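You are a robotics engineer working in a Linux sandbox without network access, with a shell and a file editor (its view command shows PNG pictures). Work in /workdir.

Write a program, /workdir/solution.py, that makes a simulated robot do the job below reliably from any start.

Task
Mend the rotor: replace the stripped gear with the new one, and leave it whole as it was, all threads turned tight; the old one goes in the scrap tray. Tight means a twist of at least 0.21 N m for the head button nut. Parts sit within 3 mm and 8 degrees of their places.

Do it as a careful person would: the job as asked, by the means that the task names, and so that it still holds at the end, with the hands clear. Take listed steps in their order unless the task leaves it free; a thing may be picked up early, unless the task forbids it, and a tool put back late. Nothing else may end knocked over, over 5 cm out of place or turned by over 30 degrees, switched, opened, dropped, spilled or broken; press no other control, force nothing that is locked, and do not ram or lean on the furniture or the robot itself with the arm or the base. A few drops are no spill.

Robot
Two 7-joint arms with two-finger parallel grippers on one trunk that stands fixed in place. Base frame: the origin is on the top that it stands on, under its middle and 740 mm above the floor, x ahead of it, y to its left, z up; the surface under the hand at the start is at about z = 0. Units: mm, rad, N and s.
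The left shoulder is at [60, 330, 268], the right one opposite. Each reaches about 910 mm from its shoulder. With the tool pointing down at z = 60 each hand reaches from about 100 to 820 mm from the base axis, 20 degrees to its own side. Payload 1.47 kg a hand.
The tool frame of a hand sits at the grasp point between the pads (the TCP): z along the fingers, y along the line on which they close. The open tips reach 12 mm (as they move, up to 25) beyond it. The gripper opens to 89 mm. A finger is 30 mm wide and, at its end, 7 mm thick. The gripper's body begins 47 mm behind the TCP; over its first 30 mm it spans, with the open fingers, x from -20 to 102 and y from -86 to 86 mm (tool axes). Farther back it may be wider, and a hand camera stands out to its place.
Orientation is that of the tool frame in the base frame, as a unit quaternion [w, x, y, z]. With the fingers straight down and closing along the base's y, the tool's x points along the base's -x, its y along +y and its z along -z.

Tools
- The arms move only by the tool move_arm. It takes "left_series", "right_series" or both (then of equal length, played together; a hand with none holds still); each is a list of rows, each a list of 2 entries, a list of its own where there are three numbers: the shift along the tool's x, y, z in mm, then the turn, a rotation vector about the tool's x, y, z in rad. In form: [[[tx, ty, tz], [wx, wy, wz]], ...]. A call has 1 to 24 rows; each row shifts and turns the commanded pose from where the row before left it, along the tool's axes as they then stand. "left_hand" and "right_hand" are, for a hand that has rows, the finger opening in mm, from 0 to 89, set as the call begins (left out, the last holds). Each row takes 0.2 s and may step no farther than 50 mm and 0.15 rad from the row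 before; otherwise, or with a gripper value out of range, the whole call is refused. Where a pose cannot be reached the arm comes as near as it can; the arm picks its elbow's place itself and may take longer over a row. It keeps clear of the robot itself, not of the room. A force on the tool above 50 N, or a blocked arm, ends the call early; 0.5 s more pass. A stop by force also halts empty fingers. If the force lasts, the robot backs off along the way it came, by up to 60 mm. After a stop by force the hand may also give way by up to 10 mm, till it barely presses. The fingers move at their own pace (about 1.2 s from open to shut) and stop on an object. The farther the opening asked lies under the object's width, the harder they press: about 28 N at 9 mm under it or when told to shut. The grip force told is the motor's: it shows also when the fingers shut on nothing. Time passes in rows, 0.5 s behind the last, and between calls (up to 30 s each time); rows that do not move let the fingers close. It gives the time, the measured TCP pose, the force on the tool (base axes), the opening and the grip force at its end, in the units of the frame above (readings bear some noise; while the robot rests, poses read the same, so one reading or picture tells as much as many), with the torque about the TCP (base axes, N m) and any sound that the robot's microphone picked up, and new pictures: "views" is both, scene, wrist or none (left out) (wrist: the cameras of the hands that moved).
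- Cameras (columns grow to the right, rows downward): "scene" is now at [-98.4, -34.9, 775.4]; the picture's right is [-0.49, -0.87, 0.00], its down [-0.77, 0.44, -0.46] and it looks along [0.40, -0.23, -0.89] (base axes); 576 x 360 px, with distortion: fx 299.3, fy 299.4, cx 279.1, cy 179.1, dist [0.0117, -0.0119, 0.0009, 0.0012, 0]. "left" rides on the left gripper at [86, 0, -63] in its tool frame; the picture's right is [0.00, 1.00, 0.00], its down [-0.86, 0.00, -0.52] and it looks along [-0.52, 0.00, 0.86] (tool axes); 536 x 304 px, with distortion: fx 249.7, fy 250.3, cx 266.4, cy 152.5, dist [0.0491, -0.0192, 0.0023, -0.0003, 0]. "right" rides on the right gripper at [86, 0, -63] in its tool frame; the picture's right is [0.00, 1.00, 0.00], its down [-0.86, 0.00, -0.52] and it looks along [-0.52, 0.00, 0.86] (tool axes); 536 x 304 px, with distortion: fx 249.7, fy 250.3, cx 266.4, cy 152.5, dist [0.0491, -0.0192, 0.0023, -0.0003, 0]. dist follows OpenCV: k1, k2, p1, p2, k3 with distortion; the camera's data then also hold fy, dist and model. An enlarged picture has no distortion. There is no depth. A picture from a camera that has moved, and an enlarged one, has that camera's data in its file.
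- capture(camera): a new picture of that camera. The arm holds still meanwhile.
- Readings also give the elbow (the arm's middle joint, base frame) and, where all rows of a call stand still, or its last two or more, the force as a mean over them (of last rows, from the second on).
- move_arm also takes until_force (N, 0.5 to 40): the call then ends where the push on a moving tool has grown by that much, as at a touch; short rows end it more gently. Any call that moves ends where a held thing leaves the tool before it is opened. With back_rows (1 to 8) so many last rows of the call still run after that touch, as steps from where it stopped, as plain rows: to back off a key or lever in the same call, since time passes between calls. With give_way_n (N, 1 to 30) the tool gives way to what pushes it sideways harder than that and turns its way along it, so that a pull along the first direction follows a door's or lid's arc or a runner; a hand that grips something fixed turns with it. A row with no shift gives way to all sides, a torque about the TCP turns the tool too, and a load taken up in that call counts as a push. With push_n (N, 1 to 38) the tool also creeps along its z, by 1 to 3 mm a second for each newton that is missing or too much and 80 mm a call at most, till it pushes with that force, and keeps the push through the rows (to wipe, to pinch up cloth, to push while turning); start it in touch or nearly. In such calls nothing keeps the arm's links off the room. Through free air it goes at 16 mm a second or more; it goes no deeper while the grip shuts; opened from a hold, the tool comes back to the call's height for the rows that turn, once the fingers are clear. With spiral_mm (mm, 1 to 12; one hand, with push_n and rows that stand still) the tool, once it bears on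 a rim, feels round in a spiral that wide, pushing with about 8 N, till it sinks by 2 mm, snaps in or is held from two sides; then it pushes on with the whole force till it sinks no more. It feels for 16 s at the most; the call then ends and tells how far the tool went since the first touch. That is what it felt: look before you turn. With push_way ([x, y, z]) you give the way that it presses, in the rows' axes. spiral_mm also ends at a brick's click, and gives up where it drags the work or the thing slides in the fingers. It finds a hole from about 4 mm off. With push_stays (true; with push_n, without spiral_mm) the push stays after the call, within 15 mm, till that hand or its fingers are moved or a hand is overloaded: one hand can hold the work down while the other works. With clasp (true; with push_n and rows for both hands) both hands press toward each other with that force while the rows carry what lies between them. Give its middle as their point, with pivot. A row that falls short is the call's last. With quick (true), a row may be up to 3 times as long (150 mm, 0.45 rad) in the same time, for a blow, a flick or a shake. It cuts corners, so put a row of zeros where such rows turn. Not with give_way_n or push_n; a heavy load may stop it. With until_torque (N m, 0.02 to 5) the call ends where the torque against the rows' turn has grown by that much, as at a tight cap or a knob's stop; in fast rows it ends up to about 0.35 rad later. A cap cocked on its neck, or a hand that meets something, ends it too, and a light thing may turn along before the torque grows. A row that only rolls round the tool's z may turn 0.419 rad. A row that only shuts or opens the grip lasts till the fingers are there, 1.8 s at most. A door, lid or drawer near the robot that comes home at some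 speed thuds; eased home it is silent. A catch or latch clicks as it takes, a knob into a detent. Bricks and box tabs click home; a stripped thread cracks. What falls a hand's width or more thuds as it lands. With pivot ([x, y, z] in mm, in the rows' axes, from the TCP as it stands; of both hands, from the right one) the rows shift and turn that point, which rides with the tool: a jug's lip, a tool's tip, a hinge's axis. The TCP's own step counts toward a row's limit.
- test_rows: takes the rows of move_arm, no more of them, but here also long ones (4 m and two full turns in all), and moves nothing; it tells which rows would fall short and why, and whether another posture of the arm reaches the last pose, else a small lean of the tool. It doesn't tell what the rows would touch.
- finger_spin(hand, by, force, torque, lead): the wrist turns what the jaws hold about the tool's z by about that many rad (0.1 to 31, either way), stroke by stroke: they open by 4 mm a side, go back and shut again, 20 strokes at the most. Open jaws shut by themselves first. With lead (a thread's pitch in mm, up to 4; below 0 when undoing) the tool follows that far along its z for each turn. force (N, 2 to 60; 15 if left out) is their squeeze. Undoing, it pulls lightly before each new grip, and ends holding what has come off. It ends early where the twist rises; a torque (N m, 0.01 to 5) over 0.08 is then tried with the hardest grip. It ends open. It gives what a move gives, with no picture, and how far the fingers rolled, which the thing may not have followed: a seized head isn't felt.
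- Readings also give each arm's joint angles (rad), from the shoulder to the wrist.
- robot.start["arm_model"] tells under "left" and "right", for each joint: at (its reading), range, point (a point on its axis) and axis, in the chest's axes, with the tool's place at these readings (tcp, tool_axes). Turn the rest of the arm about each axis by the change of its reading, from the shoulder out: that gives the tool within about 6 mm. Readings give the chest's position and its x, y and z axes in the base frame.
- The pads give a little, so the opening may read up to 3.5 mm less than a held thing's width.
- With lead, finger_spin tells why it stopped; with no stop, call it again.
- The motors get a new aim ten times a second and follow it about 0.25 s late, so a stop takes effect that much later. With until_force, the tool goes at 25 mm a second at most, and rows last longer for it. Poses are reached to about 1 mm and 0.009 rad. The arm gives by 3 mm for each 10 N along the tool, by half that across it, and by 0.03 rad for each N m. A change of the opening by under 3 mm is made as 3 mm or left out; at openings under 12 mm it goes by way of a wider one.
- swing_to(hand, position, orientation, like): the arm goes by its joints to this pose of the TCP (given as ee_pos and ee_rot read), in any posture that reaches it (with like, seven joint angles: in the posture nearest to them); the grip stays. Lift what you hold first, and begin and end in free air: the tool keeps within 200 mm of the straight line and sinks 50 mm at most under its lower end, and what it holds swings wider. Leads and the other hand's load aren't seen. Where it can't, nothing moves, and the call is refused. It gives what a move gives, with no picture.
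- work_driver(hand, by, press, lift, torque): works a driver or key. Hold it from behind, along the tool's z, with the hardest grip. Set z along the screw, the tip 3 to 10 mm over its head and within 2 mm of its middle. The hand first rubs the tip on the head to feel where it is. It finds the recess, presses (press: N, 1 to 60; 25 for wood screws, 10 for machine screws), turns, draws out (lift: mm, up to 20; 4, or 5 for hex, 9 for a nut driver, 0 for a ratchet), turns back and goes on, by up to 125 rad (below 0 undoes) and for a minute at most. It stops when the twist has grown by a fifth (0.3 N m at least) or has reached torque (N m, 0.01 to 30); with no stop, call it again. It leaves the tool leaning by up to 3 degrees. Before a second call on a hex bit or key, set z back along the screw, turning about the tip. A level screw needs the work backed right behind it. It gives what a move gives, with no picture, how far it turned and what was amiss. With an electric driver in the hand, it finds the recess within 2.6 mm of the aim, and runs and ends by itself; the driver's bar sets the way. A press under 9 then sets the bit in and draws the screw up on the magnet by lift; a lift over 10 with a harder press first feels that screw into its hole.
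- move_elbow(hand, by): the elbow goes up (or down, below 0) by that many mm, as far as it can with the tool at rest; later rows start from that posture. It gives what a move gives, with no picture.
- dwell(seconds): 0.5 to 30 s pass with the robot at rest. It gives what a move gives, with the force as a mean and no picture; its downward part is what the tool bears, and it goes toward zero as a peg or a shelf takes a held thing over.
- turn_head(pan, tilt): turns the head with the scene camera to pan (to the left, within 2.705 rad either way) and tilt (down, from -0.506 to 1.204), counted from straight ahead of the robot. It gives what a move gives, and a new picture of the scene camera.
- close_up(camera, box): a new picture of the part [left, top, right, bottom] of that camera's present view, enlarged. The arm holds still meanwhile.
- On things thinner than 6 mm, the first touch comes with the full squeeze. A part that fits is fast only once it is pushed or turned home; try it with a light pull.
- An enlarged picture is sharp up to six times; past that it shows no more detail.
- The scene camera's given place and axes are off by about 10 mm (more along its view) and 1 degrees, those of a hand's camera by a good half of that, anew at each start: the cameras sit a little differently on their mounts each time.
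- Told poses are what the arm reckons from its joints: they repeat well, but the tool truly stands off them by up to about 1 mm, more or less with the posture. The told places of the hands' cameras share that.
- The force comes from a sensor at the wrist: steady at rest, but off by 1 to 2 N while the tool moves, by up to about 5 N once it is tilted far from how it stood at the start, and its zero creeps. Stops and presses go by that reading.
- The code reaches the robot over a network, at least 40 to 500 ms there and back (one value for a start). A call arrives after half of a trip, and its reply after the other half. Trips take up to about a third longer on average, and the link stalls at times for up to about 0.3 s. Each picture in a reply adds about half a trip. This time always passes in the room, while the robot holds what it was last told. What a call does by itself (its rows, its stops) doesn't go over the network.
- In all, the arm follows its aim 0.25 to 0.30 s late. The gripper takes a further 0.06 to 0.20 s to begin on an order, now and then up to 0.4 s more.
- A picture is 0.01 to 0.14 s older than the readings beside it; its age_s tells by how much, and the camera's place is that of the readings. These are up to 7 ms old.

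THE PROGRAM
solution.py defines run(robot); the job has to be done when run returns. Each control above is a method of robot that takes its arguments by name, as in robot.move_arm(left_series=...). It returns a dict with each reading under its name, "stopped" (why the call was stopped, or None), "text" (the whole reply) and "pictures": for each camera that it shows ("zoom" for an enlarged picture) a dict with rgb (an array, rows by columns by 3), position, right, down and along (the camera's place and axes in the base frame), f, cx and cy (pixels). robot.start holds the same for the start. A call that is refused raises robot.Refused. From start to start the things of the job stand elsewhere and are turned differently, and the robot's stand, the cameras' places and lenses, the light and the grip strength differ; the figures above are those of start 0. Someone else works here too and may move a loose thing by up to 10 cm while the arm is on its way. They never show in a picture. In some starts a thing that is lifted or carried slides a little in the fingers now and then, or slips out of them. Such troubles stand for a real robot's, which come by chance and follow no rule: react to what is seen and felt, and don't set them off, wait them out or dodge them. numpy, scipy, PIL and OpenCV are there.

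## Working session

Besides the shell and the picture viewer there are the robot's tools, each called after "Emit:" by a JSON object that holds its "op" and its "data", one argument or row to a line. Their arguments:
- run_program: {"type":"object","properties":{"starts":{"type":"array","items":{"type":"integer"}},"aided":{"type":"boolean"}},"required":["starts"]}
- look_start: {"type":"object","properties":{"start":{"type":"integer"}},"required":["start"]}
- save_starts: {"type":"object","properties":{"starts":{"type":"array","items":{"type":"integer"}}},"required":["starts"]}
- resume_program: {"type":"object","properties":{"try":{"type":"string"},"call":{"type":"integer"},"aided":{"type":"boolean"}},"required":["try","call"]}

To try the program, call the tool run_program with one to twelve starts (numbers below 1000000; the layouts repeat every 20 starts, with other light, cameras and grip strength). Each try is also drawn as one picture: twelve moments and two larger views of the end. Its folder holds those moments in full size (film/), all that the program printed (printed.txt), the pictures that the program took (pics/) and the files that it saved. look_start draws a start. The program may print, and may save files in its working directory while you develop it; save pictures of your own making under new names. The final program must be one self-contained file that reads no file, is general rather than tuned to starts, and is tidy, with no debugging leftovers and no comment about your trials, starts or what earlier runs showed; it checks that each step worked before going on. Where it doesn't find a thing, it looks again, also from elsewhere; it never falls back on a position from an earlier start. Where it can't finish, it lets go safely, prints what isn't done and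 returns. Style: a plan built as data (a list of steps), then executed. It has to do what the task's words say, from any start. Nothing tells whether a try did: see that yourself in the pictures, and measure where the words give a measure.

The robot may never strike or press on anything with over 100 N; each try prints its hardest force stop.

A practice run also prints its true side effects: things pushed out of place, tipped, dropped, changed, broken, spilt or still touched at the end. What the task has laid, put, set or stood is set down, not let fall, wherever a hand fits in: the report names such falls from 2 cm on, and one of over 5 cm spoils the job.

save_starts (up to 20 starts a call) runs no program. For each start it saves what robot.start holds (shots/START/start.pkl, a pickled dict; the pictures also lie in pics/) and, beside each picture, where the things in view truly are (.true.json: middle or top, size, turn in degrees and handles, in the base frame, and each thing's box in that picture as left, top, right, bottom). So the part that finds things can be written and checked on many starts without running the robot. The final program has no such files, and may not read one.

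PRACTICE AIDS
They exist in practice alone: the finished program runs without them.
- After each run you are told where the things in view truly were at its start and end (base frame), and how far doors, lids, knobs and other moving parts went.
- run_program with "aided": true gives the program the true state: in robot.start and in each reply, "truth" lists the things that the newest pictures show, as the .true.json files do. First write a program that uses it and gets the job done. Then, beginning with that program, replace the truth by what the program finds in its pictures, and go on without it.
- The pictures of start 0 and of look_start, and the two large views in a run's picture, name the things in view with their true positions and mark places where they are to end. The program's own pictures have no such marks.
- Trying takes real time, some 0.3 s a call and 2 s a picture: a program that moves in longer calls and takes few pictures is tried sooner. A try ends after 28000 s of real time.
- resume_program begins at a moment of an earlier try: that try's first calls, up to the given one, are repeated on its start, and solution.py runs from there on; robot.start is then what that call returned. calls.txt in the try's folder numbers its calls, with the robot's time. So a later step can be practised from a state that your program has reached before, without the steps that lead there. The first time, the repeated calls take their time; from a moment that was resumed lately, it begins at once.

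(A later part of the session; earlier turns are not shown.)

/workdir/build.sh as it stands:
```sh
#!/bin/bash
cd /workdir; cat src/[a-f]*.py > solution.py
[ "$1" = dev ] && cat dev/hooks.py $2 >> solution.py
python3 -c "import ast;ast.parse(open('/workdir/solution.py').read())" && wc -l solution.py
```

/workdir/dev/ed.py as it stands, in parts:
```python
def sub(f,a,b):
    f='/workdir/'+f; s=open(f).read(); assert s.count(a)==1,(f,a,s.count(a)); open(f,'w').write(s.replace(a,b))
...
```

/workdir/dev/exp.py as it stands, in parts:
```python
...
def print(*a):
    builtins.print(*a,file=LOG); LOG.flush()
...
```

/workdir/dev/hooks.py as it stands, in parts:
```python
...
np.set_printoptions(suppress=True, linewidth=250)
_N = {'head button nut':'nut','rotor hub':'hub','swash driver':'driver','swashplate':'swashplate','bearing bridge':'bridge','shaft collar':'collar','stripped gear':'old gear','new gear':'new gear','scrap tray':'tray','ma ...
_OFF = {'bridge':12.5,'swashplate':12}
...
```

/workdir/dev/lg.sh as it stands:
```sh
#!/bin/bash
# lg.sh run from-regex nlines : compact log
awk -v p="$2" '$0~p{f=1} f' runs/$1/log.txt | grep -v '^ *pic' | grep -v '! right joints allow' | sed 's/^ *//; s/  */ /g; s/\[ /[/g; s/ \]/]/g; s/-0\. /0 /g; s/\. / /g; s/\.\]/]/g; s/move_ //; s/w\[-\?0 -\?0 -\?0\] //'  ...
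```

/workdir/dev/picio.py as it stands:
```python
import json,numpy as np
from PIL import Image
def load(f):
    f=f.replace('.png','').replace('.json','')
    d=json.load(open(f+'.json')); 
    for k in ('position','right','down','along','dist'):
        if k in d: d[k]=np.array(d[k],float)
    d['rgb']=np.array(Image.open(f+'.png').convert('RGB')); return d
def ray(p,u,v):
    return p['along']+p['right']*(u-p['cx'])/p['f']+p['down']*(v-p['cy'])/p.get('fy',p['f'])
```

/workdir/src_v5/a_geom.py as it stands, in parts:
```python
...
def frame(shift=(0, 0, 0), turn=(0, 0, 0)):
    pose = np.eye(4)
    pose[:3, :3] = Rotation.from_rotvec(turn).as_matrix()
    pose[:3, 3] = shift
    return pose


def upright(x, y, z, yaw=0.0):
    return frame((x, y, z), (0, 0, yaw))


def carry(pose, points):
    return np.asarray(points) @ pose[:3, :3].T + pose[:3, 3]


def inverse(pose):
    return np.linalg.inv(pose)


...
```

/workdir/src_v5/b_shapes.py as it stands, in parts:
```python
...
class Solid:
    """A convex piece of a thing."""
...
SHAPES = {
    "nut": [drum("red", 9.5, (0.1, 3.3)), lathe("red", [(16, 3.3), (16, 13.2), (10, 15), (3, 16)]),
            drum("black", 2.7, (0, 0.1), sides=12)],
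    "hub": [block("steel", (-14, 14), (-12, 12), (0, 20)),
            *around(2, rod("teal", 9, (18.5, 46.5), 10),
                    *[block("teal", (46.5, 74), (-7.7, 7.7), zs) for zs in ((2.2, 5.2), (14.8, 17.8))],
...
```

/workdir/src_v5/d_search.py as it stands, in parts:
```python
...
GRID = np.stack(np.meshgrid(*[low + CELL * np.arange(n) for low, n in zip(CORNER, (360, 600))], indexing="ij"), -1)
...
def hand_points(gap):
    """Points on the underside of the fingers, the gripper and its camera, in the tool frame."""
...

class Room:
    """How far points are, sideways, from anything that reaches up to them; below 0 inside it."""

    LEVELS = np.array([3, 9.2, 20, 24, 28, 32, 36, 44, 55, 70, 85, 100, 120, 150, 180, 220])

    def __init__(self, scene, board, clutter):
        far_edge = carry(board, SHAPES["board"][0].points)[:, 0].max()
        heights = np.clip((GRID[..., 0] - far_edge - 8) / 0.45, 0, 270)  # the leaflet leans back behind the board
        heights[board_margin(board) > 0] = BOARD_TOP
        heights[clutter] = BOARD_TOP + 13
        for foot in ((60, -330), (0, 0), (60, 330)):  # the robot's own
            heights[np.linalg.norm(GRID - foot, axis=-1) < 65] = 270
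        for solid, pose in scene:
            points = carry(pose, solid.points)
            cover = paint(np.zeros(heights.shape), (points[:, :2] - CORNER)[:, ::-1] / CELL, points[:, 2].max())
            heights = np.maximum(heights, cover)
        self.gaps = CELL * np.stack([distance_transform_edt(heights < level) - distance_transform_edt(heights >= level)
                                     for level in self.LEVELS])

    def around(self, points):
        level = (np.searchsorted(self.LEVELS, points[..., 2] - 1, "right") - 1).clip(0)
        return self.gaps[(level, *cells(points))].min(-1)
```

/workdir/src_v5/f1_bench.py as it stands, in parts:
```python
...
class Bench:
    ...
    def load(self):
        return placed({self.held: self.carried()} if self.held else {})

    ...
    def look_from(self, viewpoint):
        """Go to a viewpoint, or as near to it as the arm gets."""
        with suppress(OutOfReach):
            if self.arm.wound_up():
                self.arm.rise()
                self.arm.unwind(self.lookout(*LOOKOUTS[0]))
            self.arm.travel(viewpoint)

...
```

View /workdir/runs/041_start61/film.png

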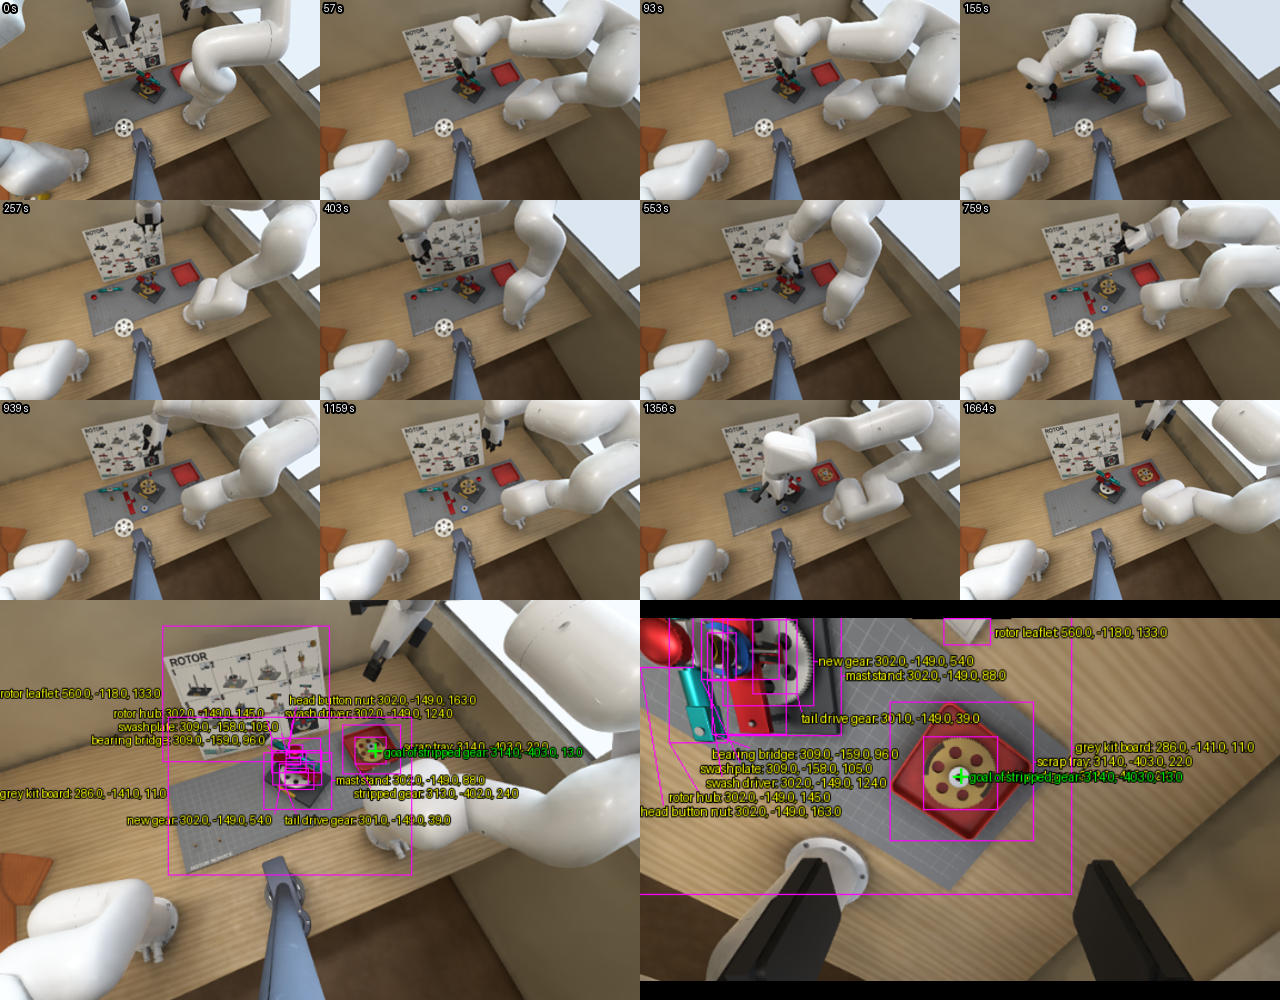

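```bash
cd /workdir; python3 - <<'E'
import json,glob
for s in (1,):
    for f in glob.glob(f'shots/{s}/pics/*scene*.true.json')+glob.glob(f'shots/{s}/*scene*.true.json'):
        d=json.load(open(f)); d=d['things'] if isinstance(d,dict) else d
        for t in d:
            if 'leaflet' in t['name'] or 'board' in t['name']: print(t)
E
for s in $(seq 0 19); do python3 - $s <<'E'
import json,glob,sys
s=sys.argv[1]
for f in glob.glob(f'/workdir/shots/{s}/**/*scene*.true.json',recursive=True)[:1]:
    d=json.load(open(f)); d=d['things'] if isinstance(d,dict) else d
    print(s,[(t['centre'],t['yaw']) for t in d if 'leaflet' in t['name'] or 'board' in t['name']])
E
done; head -30 dev/vis.py; ls runs/041_start61 | grep -v pkl; head -3 runs/041_start61/calls.txt | cut -c1-400
```

```text
{'name': 'rotor leaflet', 'centre': [548.0, -120.0, 133.0], 'size': [420.0, 193.0, 265.0], 'yaw': -92.0, 'tilt': 0, 'foot_top_z': [0.0, 265.0], 'box': [165, -8, 332, 127]}
{'name': 'grey kit board', 'centre': [286.0, -141.0, 11.0], 'size': [730.0, 280.0, 21.0], 'yaw': -90.0, 'tilt': 0, 'foot_top_z': [0.0, 21.0], 'box': [156, 96, 390, 237]}
0 [([553.0, -145.0, 133.0], -93.0), ([287.0, -169.0, 11.0], -90.0)]
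1 [([548.0, -120.0, 133.0], -92.0), ([286.0, -141.0, 11.0], -90.0)]
2 [([554.0, -130.0, 133.0], -91.0), ([290.0, -140.0, 11.0], -90.0)]
3 [([555.0, -123.0, 133.0], -91.0), ([290.0, -140.0, 11.0], -90.0)]
4 [([556.0, -68.0, 133.0], -88.0), ([290.0, -90.0, 11.0], -90.0)]
5 [([544.0, -122.0, 133.0], -91.0), ([280.0, -143.0, 11.0], -89.0)]
6 [([290.0, -140.0, 11.0], -90.0), ([554.0, -221.0, 133.0], -88.0)]
7 [([540.0, -159.0, 133.0], -91.0), ([284.0, -159.0, 11.0], -90.0)]
8 [([544.0, -51.0, 133.0], -89.0), ([290.0, -140.0, 11.0], -90.0)]
9 [([550.0, -193.0, 133.0], -90.0)]
10 [([558.0, -115.0, 133.0], -86.0), ([290.0, -140.0, 11.0], -90.0)]
11 [([557.0, -134.0, 133.0], -90.0), ([290.0, -140.0, 11.0], -90.0)]
12 [([549.0, -136.0, 133.0], -91.0), ([290.0, -140.0, 11.0], -90.0)]
13 [([555.0, -164.0, 133.0], -88.0), ([290.0, -140.0, 11.0], -90.0)]
14 [([285.0, -131.0, 11.0], -90.0), ([556.0, -161.0, 133.0], -90.0)]
15 [([556.0, -108.0, 133.0], -91.0), ([290.0, -140.0, 11.0], -90.0)]
16 [([554.0, -208.0, 133.0], -90.0), ([290.0, -140.0, 11.0], -90.0)]
17 [([548.0, -217.0, 133.0], -91.0), ([276.0, -129.0, 11.0], -89.0)]
18 [([558.0, -45.0, 133.0], -93.0), ([290.0, -90.0, 11.0], -90.0)]
19 [([546.0, -146.0, 133.0], -89.0), ([282.0, -168.0, 11.0], -90.0)]
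import sys,glob,pickle,json
sys.path.insert(0,'/workdir/dev')
DIMS={}
def D(k,v): return DIMS.setdefault(k,v)
import os
if os.path.exists('/workdir/dev/dims.json'): DIMS.update(json.load(open('/workdir/dev/dims.json')))
PIXOFF=0.0
for _f in sorted(glob.glob('/workdir/src/[a-d]_*.py')): exec(compile(open(_f).read(),_f,'exec'))
from PIL import Image
from picio import load
NAMES={'head button nut':'nut','rotor hub':'hub','swash driver':'driver','swashplate':'swashplate','bearing bridge':'bridge','shaft collar':'collar','stripped gear':'old gear','new gear':'new gear','scrap tray':'tray','mast stand':'stand'}
OFFY={'bridge':12.5,'swashplate':12}
def true_things(ts):
    ts=ts['things'] if isinstance(ts,dict) else ts; out={}
    for t in ts:
        if t['name'] in NAMES:
            n=NAMES[t['name']]; out[n]=upright(*t['centre'][:2],t['foot_top_z'][0],np.radians(t['yaw']))@frame((0,-OFFY.get(n,0),0))
    return out
def tool_of(d):
    cam=frame(d['position']); cam[:3,:3]=Rotation.from_matrix(np.array([d['right'],d['down'],d['along']]).T).as_matrix()
    m=frame((86,0,-63)); m[:3,:3]=Rotation.from_matrix(np.array([[0,1,0],[-.856,0,-.517],[-.517,0,.856]]).T).as_matrix()
    return cam@inverse(m)
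def pic_png(f,lens,gap=89):
    d=load(f)
    if 'dist' in d:
        K=np.array([[d['f'],0,d['cx']],[0,d['fy'],d['cy']],[0,0,1]]); K2=K.copy(); K2[1,1]=d['f']; d['rgb']=cv2.undistort(d['rgb'],K,d['dist'],None,K2)
    return Picture(d,tool_of(d),gap,lens)
def pic_pkl(f,lens):
    d=pickle.load(open(f,'rb')); p=Picture(d,tool_of(d),d['rep'].get('right_finger_gap',{'nut':(46,32),'hub':(40,24),'driver':(46,31),'swashp':(56,44),'bridge':(46,30),'collar':(36,21),'stripped':(42,28),'new':(42,26)}.get(f.split('/s_')[1].split('_')[0],(89,89) if 'cal' in f else (42,42))['held' in f]),lens); p.truth=true_things(d['rep']['truth']); return p
def draw(p,solids,pose,others=(),k=2,crop=True,full=False):
calls.txt
film
film.png
log.txt
pics
printed.txt
solution.py
1 0.8 s move_arm
2 5.0 s move_arm
3 6.0 s move_arm
```

```bash
cd /workdir; cat > /tmp/leaf.py <<'E'
import sys; sys.path.insert(0,'/workdir/dev')
from vis import *
run=sys.argv[1]; cx,cy,yaw=map(float,sys.argv[2:5])
L=upright(cx,cy,0,np.radians(yaw+90))
tri=Solid('plain',[(x,y,z) for x,z in ((-96,0),(96,0),(0,265),(20,265)) for y in (-210,210)])
out=[]
for f in sorted(glob.glob(f'/workdir/runs/{run}/p*.pkl')):
    d=pickle.load(open(f,'rb'))
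    pts=carry(inverse(L)@d['tool'],hand_points(d['gap']))
    dist=(pts@tri.planes[:,:3].T+tri.planes[:,3]).max(1)
    out.append((round(dist.min(),1),f[-8:-4],d['call'],d['label'],d['tool'][:3,3].round(),hand_points(d['gap'])[dist.argmin()].round()))
for o in sorted(out,key=lambda o:o[0])[:8]: print(*o)
E
python3 /tmp/leaf.py 041_start61 548 -120 -92
```

```text
-29.0 p021 140 ['identify'] [557. -32. 226.] [-15. -17.  25.]
-27.3 p022 144 ['identify'] [564.  73. 227.] [-15.  17.  25.]
-10.2 p071 371 ['stand_up', 'take_properly', 'get_hold', 'pick_up', 'still_there'] [ 384. -195.   50.] [108. -24. -47.]
-7.5 p030 175 ['take_properly', 'get_hold', 'pick_up', 'still_there'] [ 393. -219.   45.] [108.  24. -47.]
5.2 p070 369 ['stand_up', 'take_properly', 'get_hold', 'pick_up', 'still_there'] [ 384. -195.   95.] [108. -24. -47.]
7.9 p029 173 ['take_properly', 'get_hold', 'pick_up', 'still_there'] [ 393. -218.   90.] [108.  24. -47.]
8.1 p025 158 ['identify'] [ 465. -194.  225.] [ 74.  24. -47.]
8.8 p110 551 ['identify'] [ 463. -176.  225.] [ 85.   0. -47.]
```

```bash
cd /workdir; dev/lg.sh 041_start61 "#13[2-3] " 75 170 | grep -v "^fit"; cat > /tmp/l2.py <<'E'
import sys; sys.path.insert(0,'/workdir/dev')
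from vis import *
for n in (30,71):
    d=pickle.load(open(f'/workdir/runs/041_start61/p{n:03d}.pkl','rb'))
    print(d['tool'].round(2)); print(carry(d['tool'],[(108,24,-47),(108,-24,-47),(86,0,-63)]).round(), d['state']['board'].round(2))
ims=[Image.fromarray(pickle.load(open(f'/workdir/runs/041_start61/p{n:03d}.pkl','rb'))['rgb']) for n in (19,20,21,22,30,71)]
W,H=ims[0].size; S=Image.new('RGB',(W*3,H*2))
for i,m in enumerate(ims): S.paste(m,(i%3*W,i//3*H))
S.save('/tmp/m.png')
E
python3 /tmp/l2.py
```

```text
#132 t251.0 swing n1 d[0 0 0] {'hand': 'right'} p[239.4,-129.6,391.7] F[-0.2,0.2,0.1] Mz-0.01 gap34.8/0.0 q[1.0,-0.9,0.1,2.3,-0.3,1.5,1.1] 
#133 t253.6 n6 d[193.2 60.6 148.4] w[-0.09 -0.18 0.32] p[457.8,-221.1,305.8] F[0.1,0.2,0.7] Mz0.0 gap34.8/0.0 q[0.8,-0.4,-0.4,2.2,-0.3,1.2,0.9] 
#134 t255.2 n1 d[0 0.4 -0] p[457.9,-222.1,306.1] F[0.2,0.2,0.3] Mz0.0 gap34.8/0.0 q[0.8,-0.4,-0.4,2.2,-0.3,1.2,0.9] 
#135 t255.2 close_up 
> spot driver
< spot [504.4 24.7 8.8 -96.8 0] 
#136 t256.6 n1 d[0 0 0] {'hand': 'right','by': 200} p[457.8,-222.0,306.1] F[0.2,0.0,0.3] Mz0.01 gap34.8/0.2 q[0.8,-0.4,-0.4,2.2,-0.3,1.2,0.9] 
! right hand out of reach, approached as far as the arm can: row 1
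#137 t258.2 n5 d[-20.1 -212.4 65.4] w[-0.05 -0.17 0.49] p[555.3,-29.7,240.2] F[-0.4,0.1,1.1] Mz0.0 gap34.8/0.1 q[0.9,0.4,-0.4,1.5,0.1,1.2,1.3] 
#138 t259.0 n1 d[1.4 0 -0] p[556.6,-31.7,240.4] F[-0.3,0.6,0.6] Mz0.02 gap34.8/0.2 q[0.9,0.4,-0.4,1.5,0.1,1.2,1.3] 
#139 t259.8 n1 d[-0.3 0 14.4] p[556.6,-32.0,226.2] F[-0.6,-0.3,1.0] Mz0.0 gap34.8/0.1 q[0.9,0.4,-0.4,1.6,0.1,1.2,1.3] 
#140 t259.8 close_up 
#141 t260.7 n1 d[0.3 0 -14.4] p[556.3,-31.8,240.4] F[0.5,0.0,0.4] Mz0.01 gap34.8/0.0 q[0.9,0.4,-0.4,1.5,0.1,1.2,1.3] 
#142 t263.5 n11 d[-6.7 -94.8 -0.2] w[0.03 0 -1.5] p[563.5,72.5,240.4] F[0.5,0.1,0.2] Mz0.02 gap34.8/0.1 q[0.7,0.6,-0.1,1.2,0.1,1.4,-0.0] 
#143 t264.3 n1 d[-0.3 0 14.4] p[564.0,72.9,226.7] F[0.3,-0.1,0.7] Mz0.0 gap34.8/0.0 q[0.7,0.6,-0.1,1.2,0.1,1.3,-0.0] 
#144 t264.3 close_up 
#145 t265.2 n1 d[0.3 0 -14.1] p[563.4,72.3,239.1] F[0.4,0.1,-0.1] Mz0.0 gap34.8/0.1 q[0.7,0.6,-0.1,1.2,0.1,1.3,-0.0] 
#146 t266.0 n1 d[0.1 0 -0.1] p[563.6,72.4,240.0] F[0.3,0.1,-0.2] Mz0.0 gap34.8/0.0 q[0.7,0.6,-0.1,1.2,0.1,1.3,-0.0] 
#147 t268.8 n11 d[-6.7 -94.8 -0.2] w[0.03 0 -1.5] p[459.9,87.3,240.6] F[0.6,0.1,0.5] Mz0.02 gap34.8/0.1 q[0.7,0.4,0.1,1.5,-0.0,1.2,-1.4] 
#148 t269.6 n1 d[-0.3 0.1 14.4] p[460.6,87.8,226.2] F[0.3,0.2,0.1] Mz0.01 gap34.8/0.0 q[0.7,0.4,0.1,1.6,-0.0,1.2,-1.4] 
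#149 t269.6 close_up 
> spot driver [1 9 17 25 33 41 49] ([504.39 24.69 8.83],50)
> spot driver on its side [1 9 17 25 33 41 49] ([504.39 24.69 8.83],50)
> spot driver on its back [1 9 17 25 33 41 49] ([504.39 24.69 8.83],50)
> spot driver on its side
< spot [392.8 -218.9 8.9 40 0] 
#150 t273.7 n1 d[0.3 0 -14.4] p[460.1,87.5,239.6] F[0.3,0.3,0.7] Mz0.01 gap34.8/0.1 q[0.7,0.4,0.1,1.5,-0.0,1.2,-1.4] cpu3.2 
#151 t279.1 n24 d[-139.7 176.7 -3.2] w[-0.08 0 3.35] p[420.7,-289.8,239.2] F[0.0,0.0,0.4] Mz0.0 gap34.8/0.0 q[0.2,-0.4,-0.1,2.4,-0.1,1.1,1.3] 
#152 t279.9 n1 d[0 -0.8 -0] p[422.8,-289.2,239.2] F[0.4,-0.1,0.3] Mz0.01 gap34.8/0.0 q[0.2,-0.4,-0.1,2.4,-0.1,1.1,1.3] 
#153 t280.7 n1 d[-0.3 0 14.4] p[422.0,-289.4,224.9] F[0.3,0.2,0.5] Mz0.0 gap34.8/0.1 q[0.2,-0.4,-0.1,2.4,-0.1,1.1,1.3] 
#154 t280.7 close_up 
#155 t281.6 n1 d[0.3 0 -14.4] p[422.0,-289.4,239.3] F[0.6,0.3,0.2] Mz0.01 gap34.8/0.1 q[0.2,-0.4,-0.1,2.4,-0.1,1.1,1.3] 
#156 t284.4 n11 d[-6.7 -94.8 -0.2] w[0.03 0 -1.5] p[465.1,-194.2,239.8] F[0.2,0.2,0.1] Mz0.0 gap34.8/0.1 q[0.5,-0.2,-0.1,2.2,-0.0,1.1,0.0] 
#157 t285.3 n1 d[-0.3 0 14.4] p[465.1,-193.9,224.7] F[0.5,0.0,0.4] Mz0.02 gap34.8/0.1 q[0.5,-0.2,-0.1,2.2,-0.0,1.1,0.0] 
#158 t285.3 close_up 
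#159 t286.2 n1 d[0.3 0 -14.5] p[465.3,-194.0,239.8] F[0.7,0.2,0.0] Mz0.0 gap34.8/0.0 q[0.5,-0.2,-0.1,2.2,-0.0,1.1,0.0] 
#160 t289.0 n11 d[-6.7 -94.8 -0.1] w[0.03 0 -1.5] p[373.4,-144.5,239.6] F[1.0,0.1,0.4] Mz0.01 gap34.8/0.0 q[0.8,-0.4,-0.2,2.4,-0.1,1.1,-1.2] 
#161 t289.8 n1 d[-0.3 0 14.4] p[373.2,-144.0,225.3] F[0.5,0.0,0.7] Mz0.01 gap34.8/0.0 q[0.8,-0.4,-0.2,2.4,-0.1,1.1,-1.2] 
#162 t289.8 close_up 
> spot driver [1 9 17 25 33 41 49] ([392.79 -218.88 8.85],50)
> spot driver on its side [1 9 17 25 33 41 49] ([392.79 -218.88 8.85],50)
[[   0.76    0.65   -0.    393.4 ]
 [   0.65   -0.76    0.   -218.8 ]
 [  -0.     -0.     -1.     44.8 ]
 [   0.      0.      0.      1.  ]]
[[ 491. -167.   92.]
 [ 460. -131.   92.]
 [ 459. -163.  108.]] [[   0.     -1.      0.    284.91]
 [   1.      0.      0.   -141.41]
 [   0.      0.      1.      1.37]
 [   0.      0.      0.      1.  ]]
[[   0.96   -0.26   -0.    384.5 ]
 [  -0.26   -0.96    0.   -194.9 ]
 [  -0.     -0.     -1.     49.9 ]
 [   0.      0.      0.      1.  ]]
[[ 482. -247.   97.]
 [ 495. -200.   97.]
 [ 468. -218.  113.]] [[   0.     -1.      0.    284.91]
 [   1.      0.      0.   -141.41]
 [   0.      0.      1.      1.37]
 [   0.      0.      0.      1.  ]]
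```

```bash
cd /workdir; python3 - <<'E'
import sys; sys.path.insert(0,'dev')
from ed import sub
sub('src/d_search.py','''class Room:
''','''def leaflet_height(board, x):
    """How high the plane of the leaflet, which leans back behind the board, is at x."""
    far_edge = carry(board, SHAPES["board"][0].points)[:, 0].max()
    return (x - far_edge - 8) / 0.45


class Room:
''')
sub('src/d_search.py','''        far_edge = carry(board, SHAPES["board"][0].points)[:, 0].max()
        heights = np.clip((GRID[..., 0] - far_edge - 8) / 0.45, 0, 270)  # the leaflet leans back behind the board
''','''        heights = leaflet_height(board, GRID[..., 0]).clip(0, 270)
''')
sub('src/f1_bench.py','''        """Go to a viewpoint, or as near to it as the arm gets."""
''','''        """Go to a viewpoint, or as near to it as the arm gets while it keeps clear of the leaflet."""
        if self.board is not None:
            x, _, z = carry(viewpoint, hand_points(self.arm.gap)).T
            depth = max((leaflet_height(self.board, x) - z).max() + 15, 0)
            viewpoint = frame((-0.37 * depth, 0, 0.17 * depth)) @ viewpoint
''')
sub('dev/hooks.py',"'tail drive gear':'tail'}","'tail drive gear':'tail','rotor leaflet':'leaflet'}")
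E
python3 - <<'E'
import pickle,sys,glob
sys.path.insert(0,'/workdir/dev')
from vis import *
import collections
# how much would the viewpoints of earlier runs have been shifted?
c=collections.defaultdict(list)
for run in glob.glob('/workdir/runs/038_*')+glob.glob('/workdir/runs/028_*')+glob.glob('/workdir/runs/033_*'):
    for f in sorted(glob.glob(run+'/p*.pkl')):
        d=pickle.load(open(f,'rb')); b=d['state']['board']
        if b is None: continue
        x,_,z=carry(d['tool'],hand_points(d['gap'])).T
        c[d['label'][-1]].append(((leaflet_height(b,x)-z).max()+15,run[-11:],f[-8:-4]))
for k,v in c.items():
    a=np.array([e[0] for e in v]); print(k,len(a),(a>0).sum(),[(round(e[0]),e[1],e[2]) for e in sorted(v)[::-1][:4]])
E
```

```text
rotor_in_place 431 0 [(-213, '033_start11', 'p022'), (-213, '028_start51', 'p046'), (-213, '028_start46', 'p086'), (-214, '/038_start6', 'p043')]
check_hold 436 0 [(-59, '028_start51', 'p040'), (-59, '033_start49', 'p052'), (-59, '028_start46', 'p080'), (-60, '033_start46', 'p040')]
still_there 637 0 [(-7, '038_start17', 'p048'), (-10, '038_start64', 'p076'), (-16, '033_start55', 'p098'), (-18, '/038_start5', 'p045')]
locate 714 0 [(-63, '028_start51', 'p042'), (-68, '033_start55', 'p095'), (-70, '/038_start6', 'p047'), (-84, '028_start49', 'p042')]
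sits_right 162 0 [(-214, '028_start51', 'p048'), (-216, '028_start51', 'p041'), (-217, '028_start46', 'p088'), (-218, '033_start46', 'p048')]
find_on_mast 136 0 [(-280, '028_start41', 'p059'), (-282, '028_start41', 'p046'), (-283, '028_start41', 'p111'), (-283, '028_start41', 'p075')]
identify 187 1 [(3, '028_start51', 'p097'), (-11, '033_start55', 'p091'), (-13, '038_start16', 'p060'), (-18, '/038_start9', 'p011')]
look_round 78 0 [(-700, '033_start49', 'p114'), (-700, '033_start49', 'p113'), (-700, '033_start49', 'p080'), (-700, '033_start49', 'p079')]
inspect 54 0 [(-64, '028_start41', 'p114'), (-67, '/038_start6', 'p091'), (-70, '038_start61', 'p086'), (-71, '038_start67', 'p086')]
```

```bash
cd /workdir; for r in 041_start12 041_start86; do N=$(grep -n "RAISED Trouble('the fingers did not get" runs/$r/log.txt | head -1 | cut -d: -f1); sed -n "$((N-24)),$((N+1))p" runs/$r/log.txt | grep -v "pic \|close_up" | sed 's/^ *//; s/  */ /g' | cut -c1-250; echo ----; done
```

```text
fit 3s/2p agree 0.20 d[-2. -0.7 2.2] w[0. 0. 3.2] -> [296.6 -12. 35.2 90.8 0. ]
fit 3s/2p agree 0.07 d[ 1.2 -3.6 1.4] w[ 0. 0. -9.4] -> [311.2 -43.6 10.4 -9.4 0. ]
< spot [285.5 -12.2 8.5 83.3 0. ] 
> settled driver on its back [285.5 -12.2 8.5 83.3 0. ]
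fit 3s/2p agree 0.45 d[ 0.2 -0.5 0.1] w[-3.1 -1.4 -0.8] -> [286.1 -12. 8.5 82.5 3.4]
fit 3s/2p agree 0.45 d[ 0. -0.1 0. ] w[-0.3 0. -0.1] -> [286.1 -12. 8.5 82.4 3.7]
fit 3s/2p agree 0.45 d[-0.2 0.6 -0.2] w[0. 0. 0.6] -> [285.5 -12.1 8.8 83. 0. ]
< settled [285.5 -12.1 9. 83. 0. ] 
< locate [285.5 -12.1 9. 83. 0. ] true [286.0, -13.0, 16.0] -97.0 tilt 180
> best_grasp driver on its back
#191 t343.7 test_rows cpu1.3
< best_grasp ([285.5 -12.1 9. 83. 0. ],G31,[286.2 -6.5 39.8 83. 148. ],45.0) 
#192 t346.3 move_ n1 d[0 0 0] w[0 0 0] {'hand': 'right','by': 200} p[274.1,25.2,235.8] F[0.0,-0.2,-0.1] Mz0.0 gap17.7/0.1 q[1.5,-0.3,-0.5,2.3,-0.0,1.0,-0.8] 
! right hand out of reach, approached as far as the arm can: row 1
#193 t348.8 move_ n9 d[-32.2 8.6 0.5] w[ 0.07 -0.75 0.39] {'right_hand': 45.0} p[285.8,-6.6,240.0] F[0.0,0.4,0.2] Mz0.01 gap44.4/0.1 q[1.5,0.2,-0.4,1.8,-0.1,1.7,-0.4] 
#194 t350.2 move_ n4 d[ 82.2 0. 131.6] w[-0. 0. 0.] {'right_hand': 45.0} p[287.0,-6.9,84.0] F[0.1,-0.3,-0.2] Mz-0.01 gap44.4/0.0 q[1.4,0.4,-0.4,2.0,-0.1,1.3,-0.4] 
> still_there driver on its back
fit 3s/1p agree 0.50 d[ 0.5 0.3 -0.6] w[0. 0. 1.1] -> [285.3 -11.6 8.4 84.1 0. ]
< still_there True [285.5 -12.1 9. 83. 0. ] true [286.0, -13.0, 16.0] -97.0 tilt 180
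> reach_down driver on its back [286.2 -6.5 39.8 83. 148. ]
#196 t352.6 move_ n1 d[23.8 -0. 38.2] w[-0. -0. 0.] {'until_force': 5} p[286.9,-6.9,54.5] F[-0.4,0.1,0.3] Mz0.02 gap44.4/0.0 q[1.4,0.4,-0.4,2.0,-0.1,1.2,-0.4] STOP stopped in row 1 (right hand): the force on the tool changed by as much as was asked; 
~ hub [ 337. 27. 9. -112.] tilt 0
RAISED Trouble('the fingers did not get down to the driver on its back')
RAISED Trouble('the fingers did not get down to the driver on its back')
----
fit 3s/2p agree 0.27 d[-1.8 1.2 1.5] w[ 0. 0. -18.] -> [ 226.6 -476.3 2.5 -36.1 0. ]
fit 3s/2p agree 0.14 d[-4.1 3.3 0.2] w[ 0. 0. -2.8] -> [ 222.9 -476.9 1.2 24.1 0. ]
fit 3s/2p agree 0.18 d[ 0.1 -0.4 -0.4] w[ 0. 0. 10.3] -> [ 228.4 -478. 0.6 82.2 0. ]
< spot [ 228.2 -477.4 8.6 -61.3 0. ] 
> settled nut on its side [ 228.2 -477.4 8.6 -61.3 0. ]
fit 3s/2p agree 0.70 d[-0.5 0.2 0.3] w[0.4 2.1 0.2] -> [ 228.1 -476.8 8.9 -61.1 2.1]
fit 3s/2p agree 0.71 d[-0.4 0. 0. ] w[-0. 1.4 0.2] -> [ 227.9 -476.5 8.9 -60.9 3.5]
fit 3s/2p agree 0.70 d[ 1. -0.2 -0.1] w[ 0. 0. -0.3] -> [ 228.3 -477.4 8.9 -61.3 0. ]
< settled [ 228.3 -477.4 9. -61.3 0. ] 
< locate [ 228.3 -477.4 9. -61.3 0. ] true [228.0, -477.0, 24.0] 120.0 tilt 90
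> best_grasp nut on its side
#555 t929.8 test_rows cpu1.9
< best_grasp ([ 228.3 -477.4 9. -61.3 0. ],G16,[ 228.3 -477.4 45.3 -61.3 180. ],24.0) 
#556 t932.8 move_ n1 d[0 0 0] w[0 0 0] {'hand': 'right','by': 200} p[266.8,-470.1,235.3] F[0.6,-0.4,-0.2] Mz0.02 gap35.6/0.2 q[-0.4,-1.0,-0.2,2.8,-0.1,1.2,-0.7] 
! right hand out of reach, approached as far as the arm can: row 1
#557 t935.5 move_ n11 d[-29.8 19.8 -7.7] w[-0.12 -0.19 1.24] {'right_hand': 24.0} p[228.5,-476.8,239.5] F[0.9,-0.5,0.1] Mz0.0 gap23.5/0.0 q[-0.8,-0.9,0.1,2.7,0.1,1.4,0.3] 
#558 t936.9 move_ n4 d[ -0. 0. 149.7] w[ 0. -0. -0.] {'right_hand': 24.0} p[228.9,-477.2,90.3] F[0.4,-0.4,0.3] Mz0.0 gap23.5/0.1 q[-0.8,-0.7,0.1,3.1,0.1,0.8,0.3] 
> still_there nut on its side
fit 3s/1p agree 0.83 d[1.5 0.4 0.3] w[0. 0. 1.2] -> [ 229.3 -478.5 9.3 -60.1 0. ]
< still_there True [ 228.3 -477.4 9. -61.3 0. ] true [228.0, -477.0, 24.0] 120.0 tilt 90
> reach_down nut on its side [ 228.3 -477.4 45.3 -61.3 180. ]
#560 t939.6 move_ n1 d[ 0. 0. 45.] w[-0. 0. 0.] {'until_force': 5} p[229.0,-477.3,51.4] F[0.3,-0.1,1.5] Mz0.02 gap23.5/0.1 q[-0.8,-0.5,0.1,3.1,0.1,0.6,0.3] STOP stopped in row 1 (right hand): the force on the tool changed by as much as was asked; the
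RAISED Trouble('the fingers did not get down to the nut on its side')
RAISED Trouble('the fingers did not get down to the nut on its side')
----
```

```bash
cd /workdir; ./build.sh dev
```

```text
1768 solution.py
```

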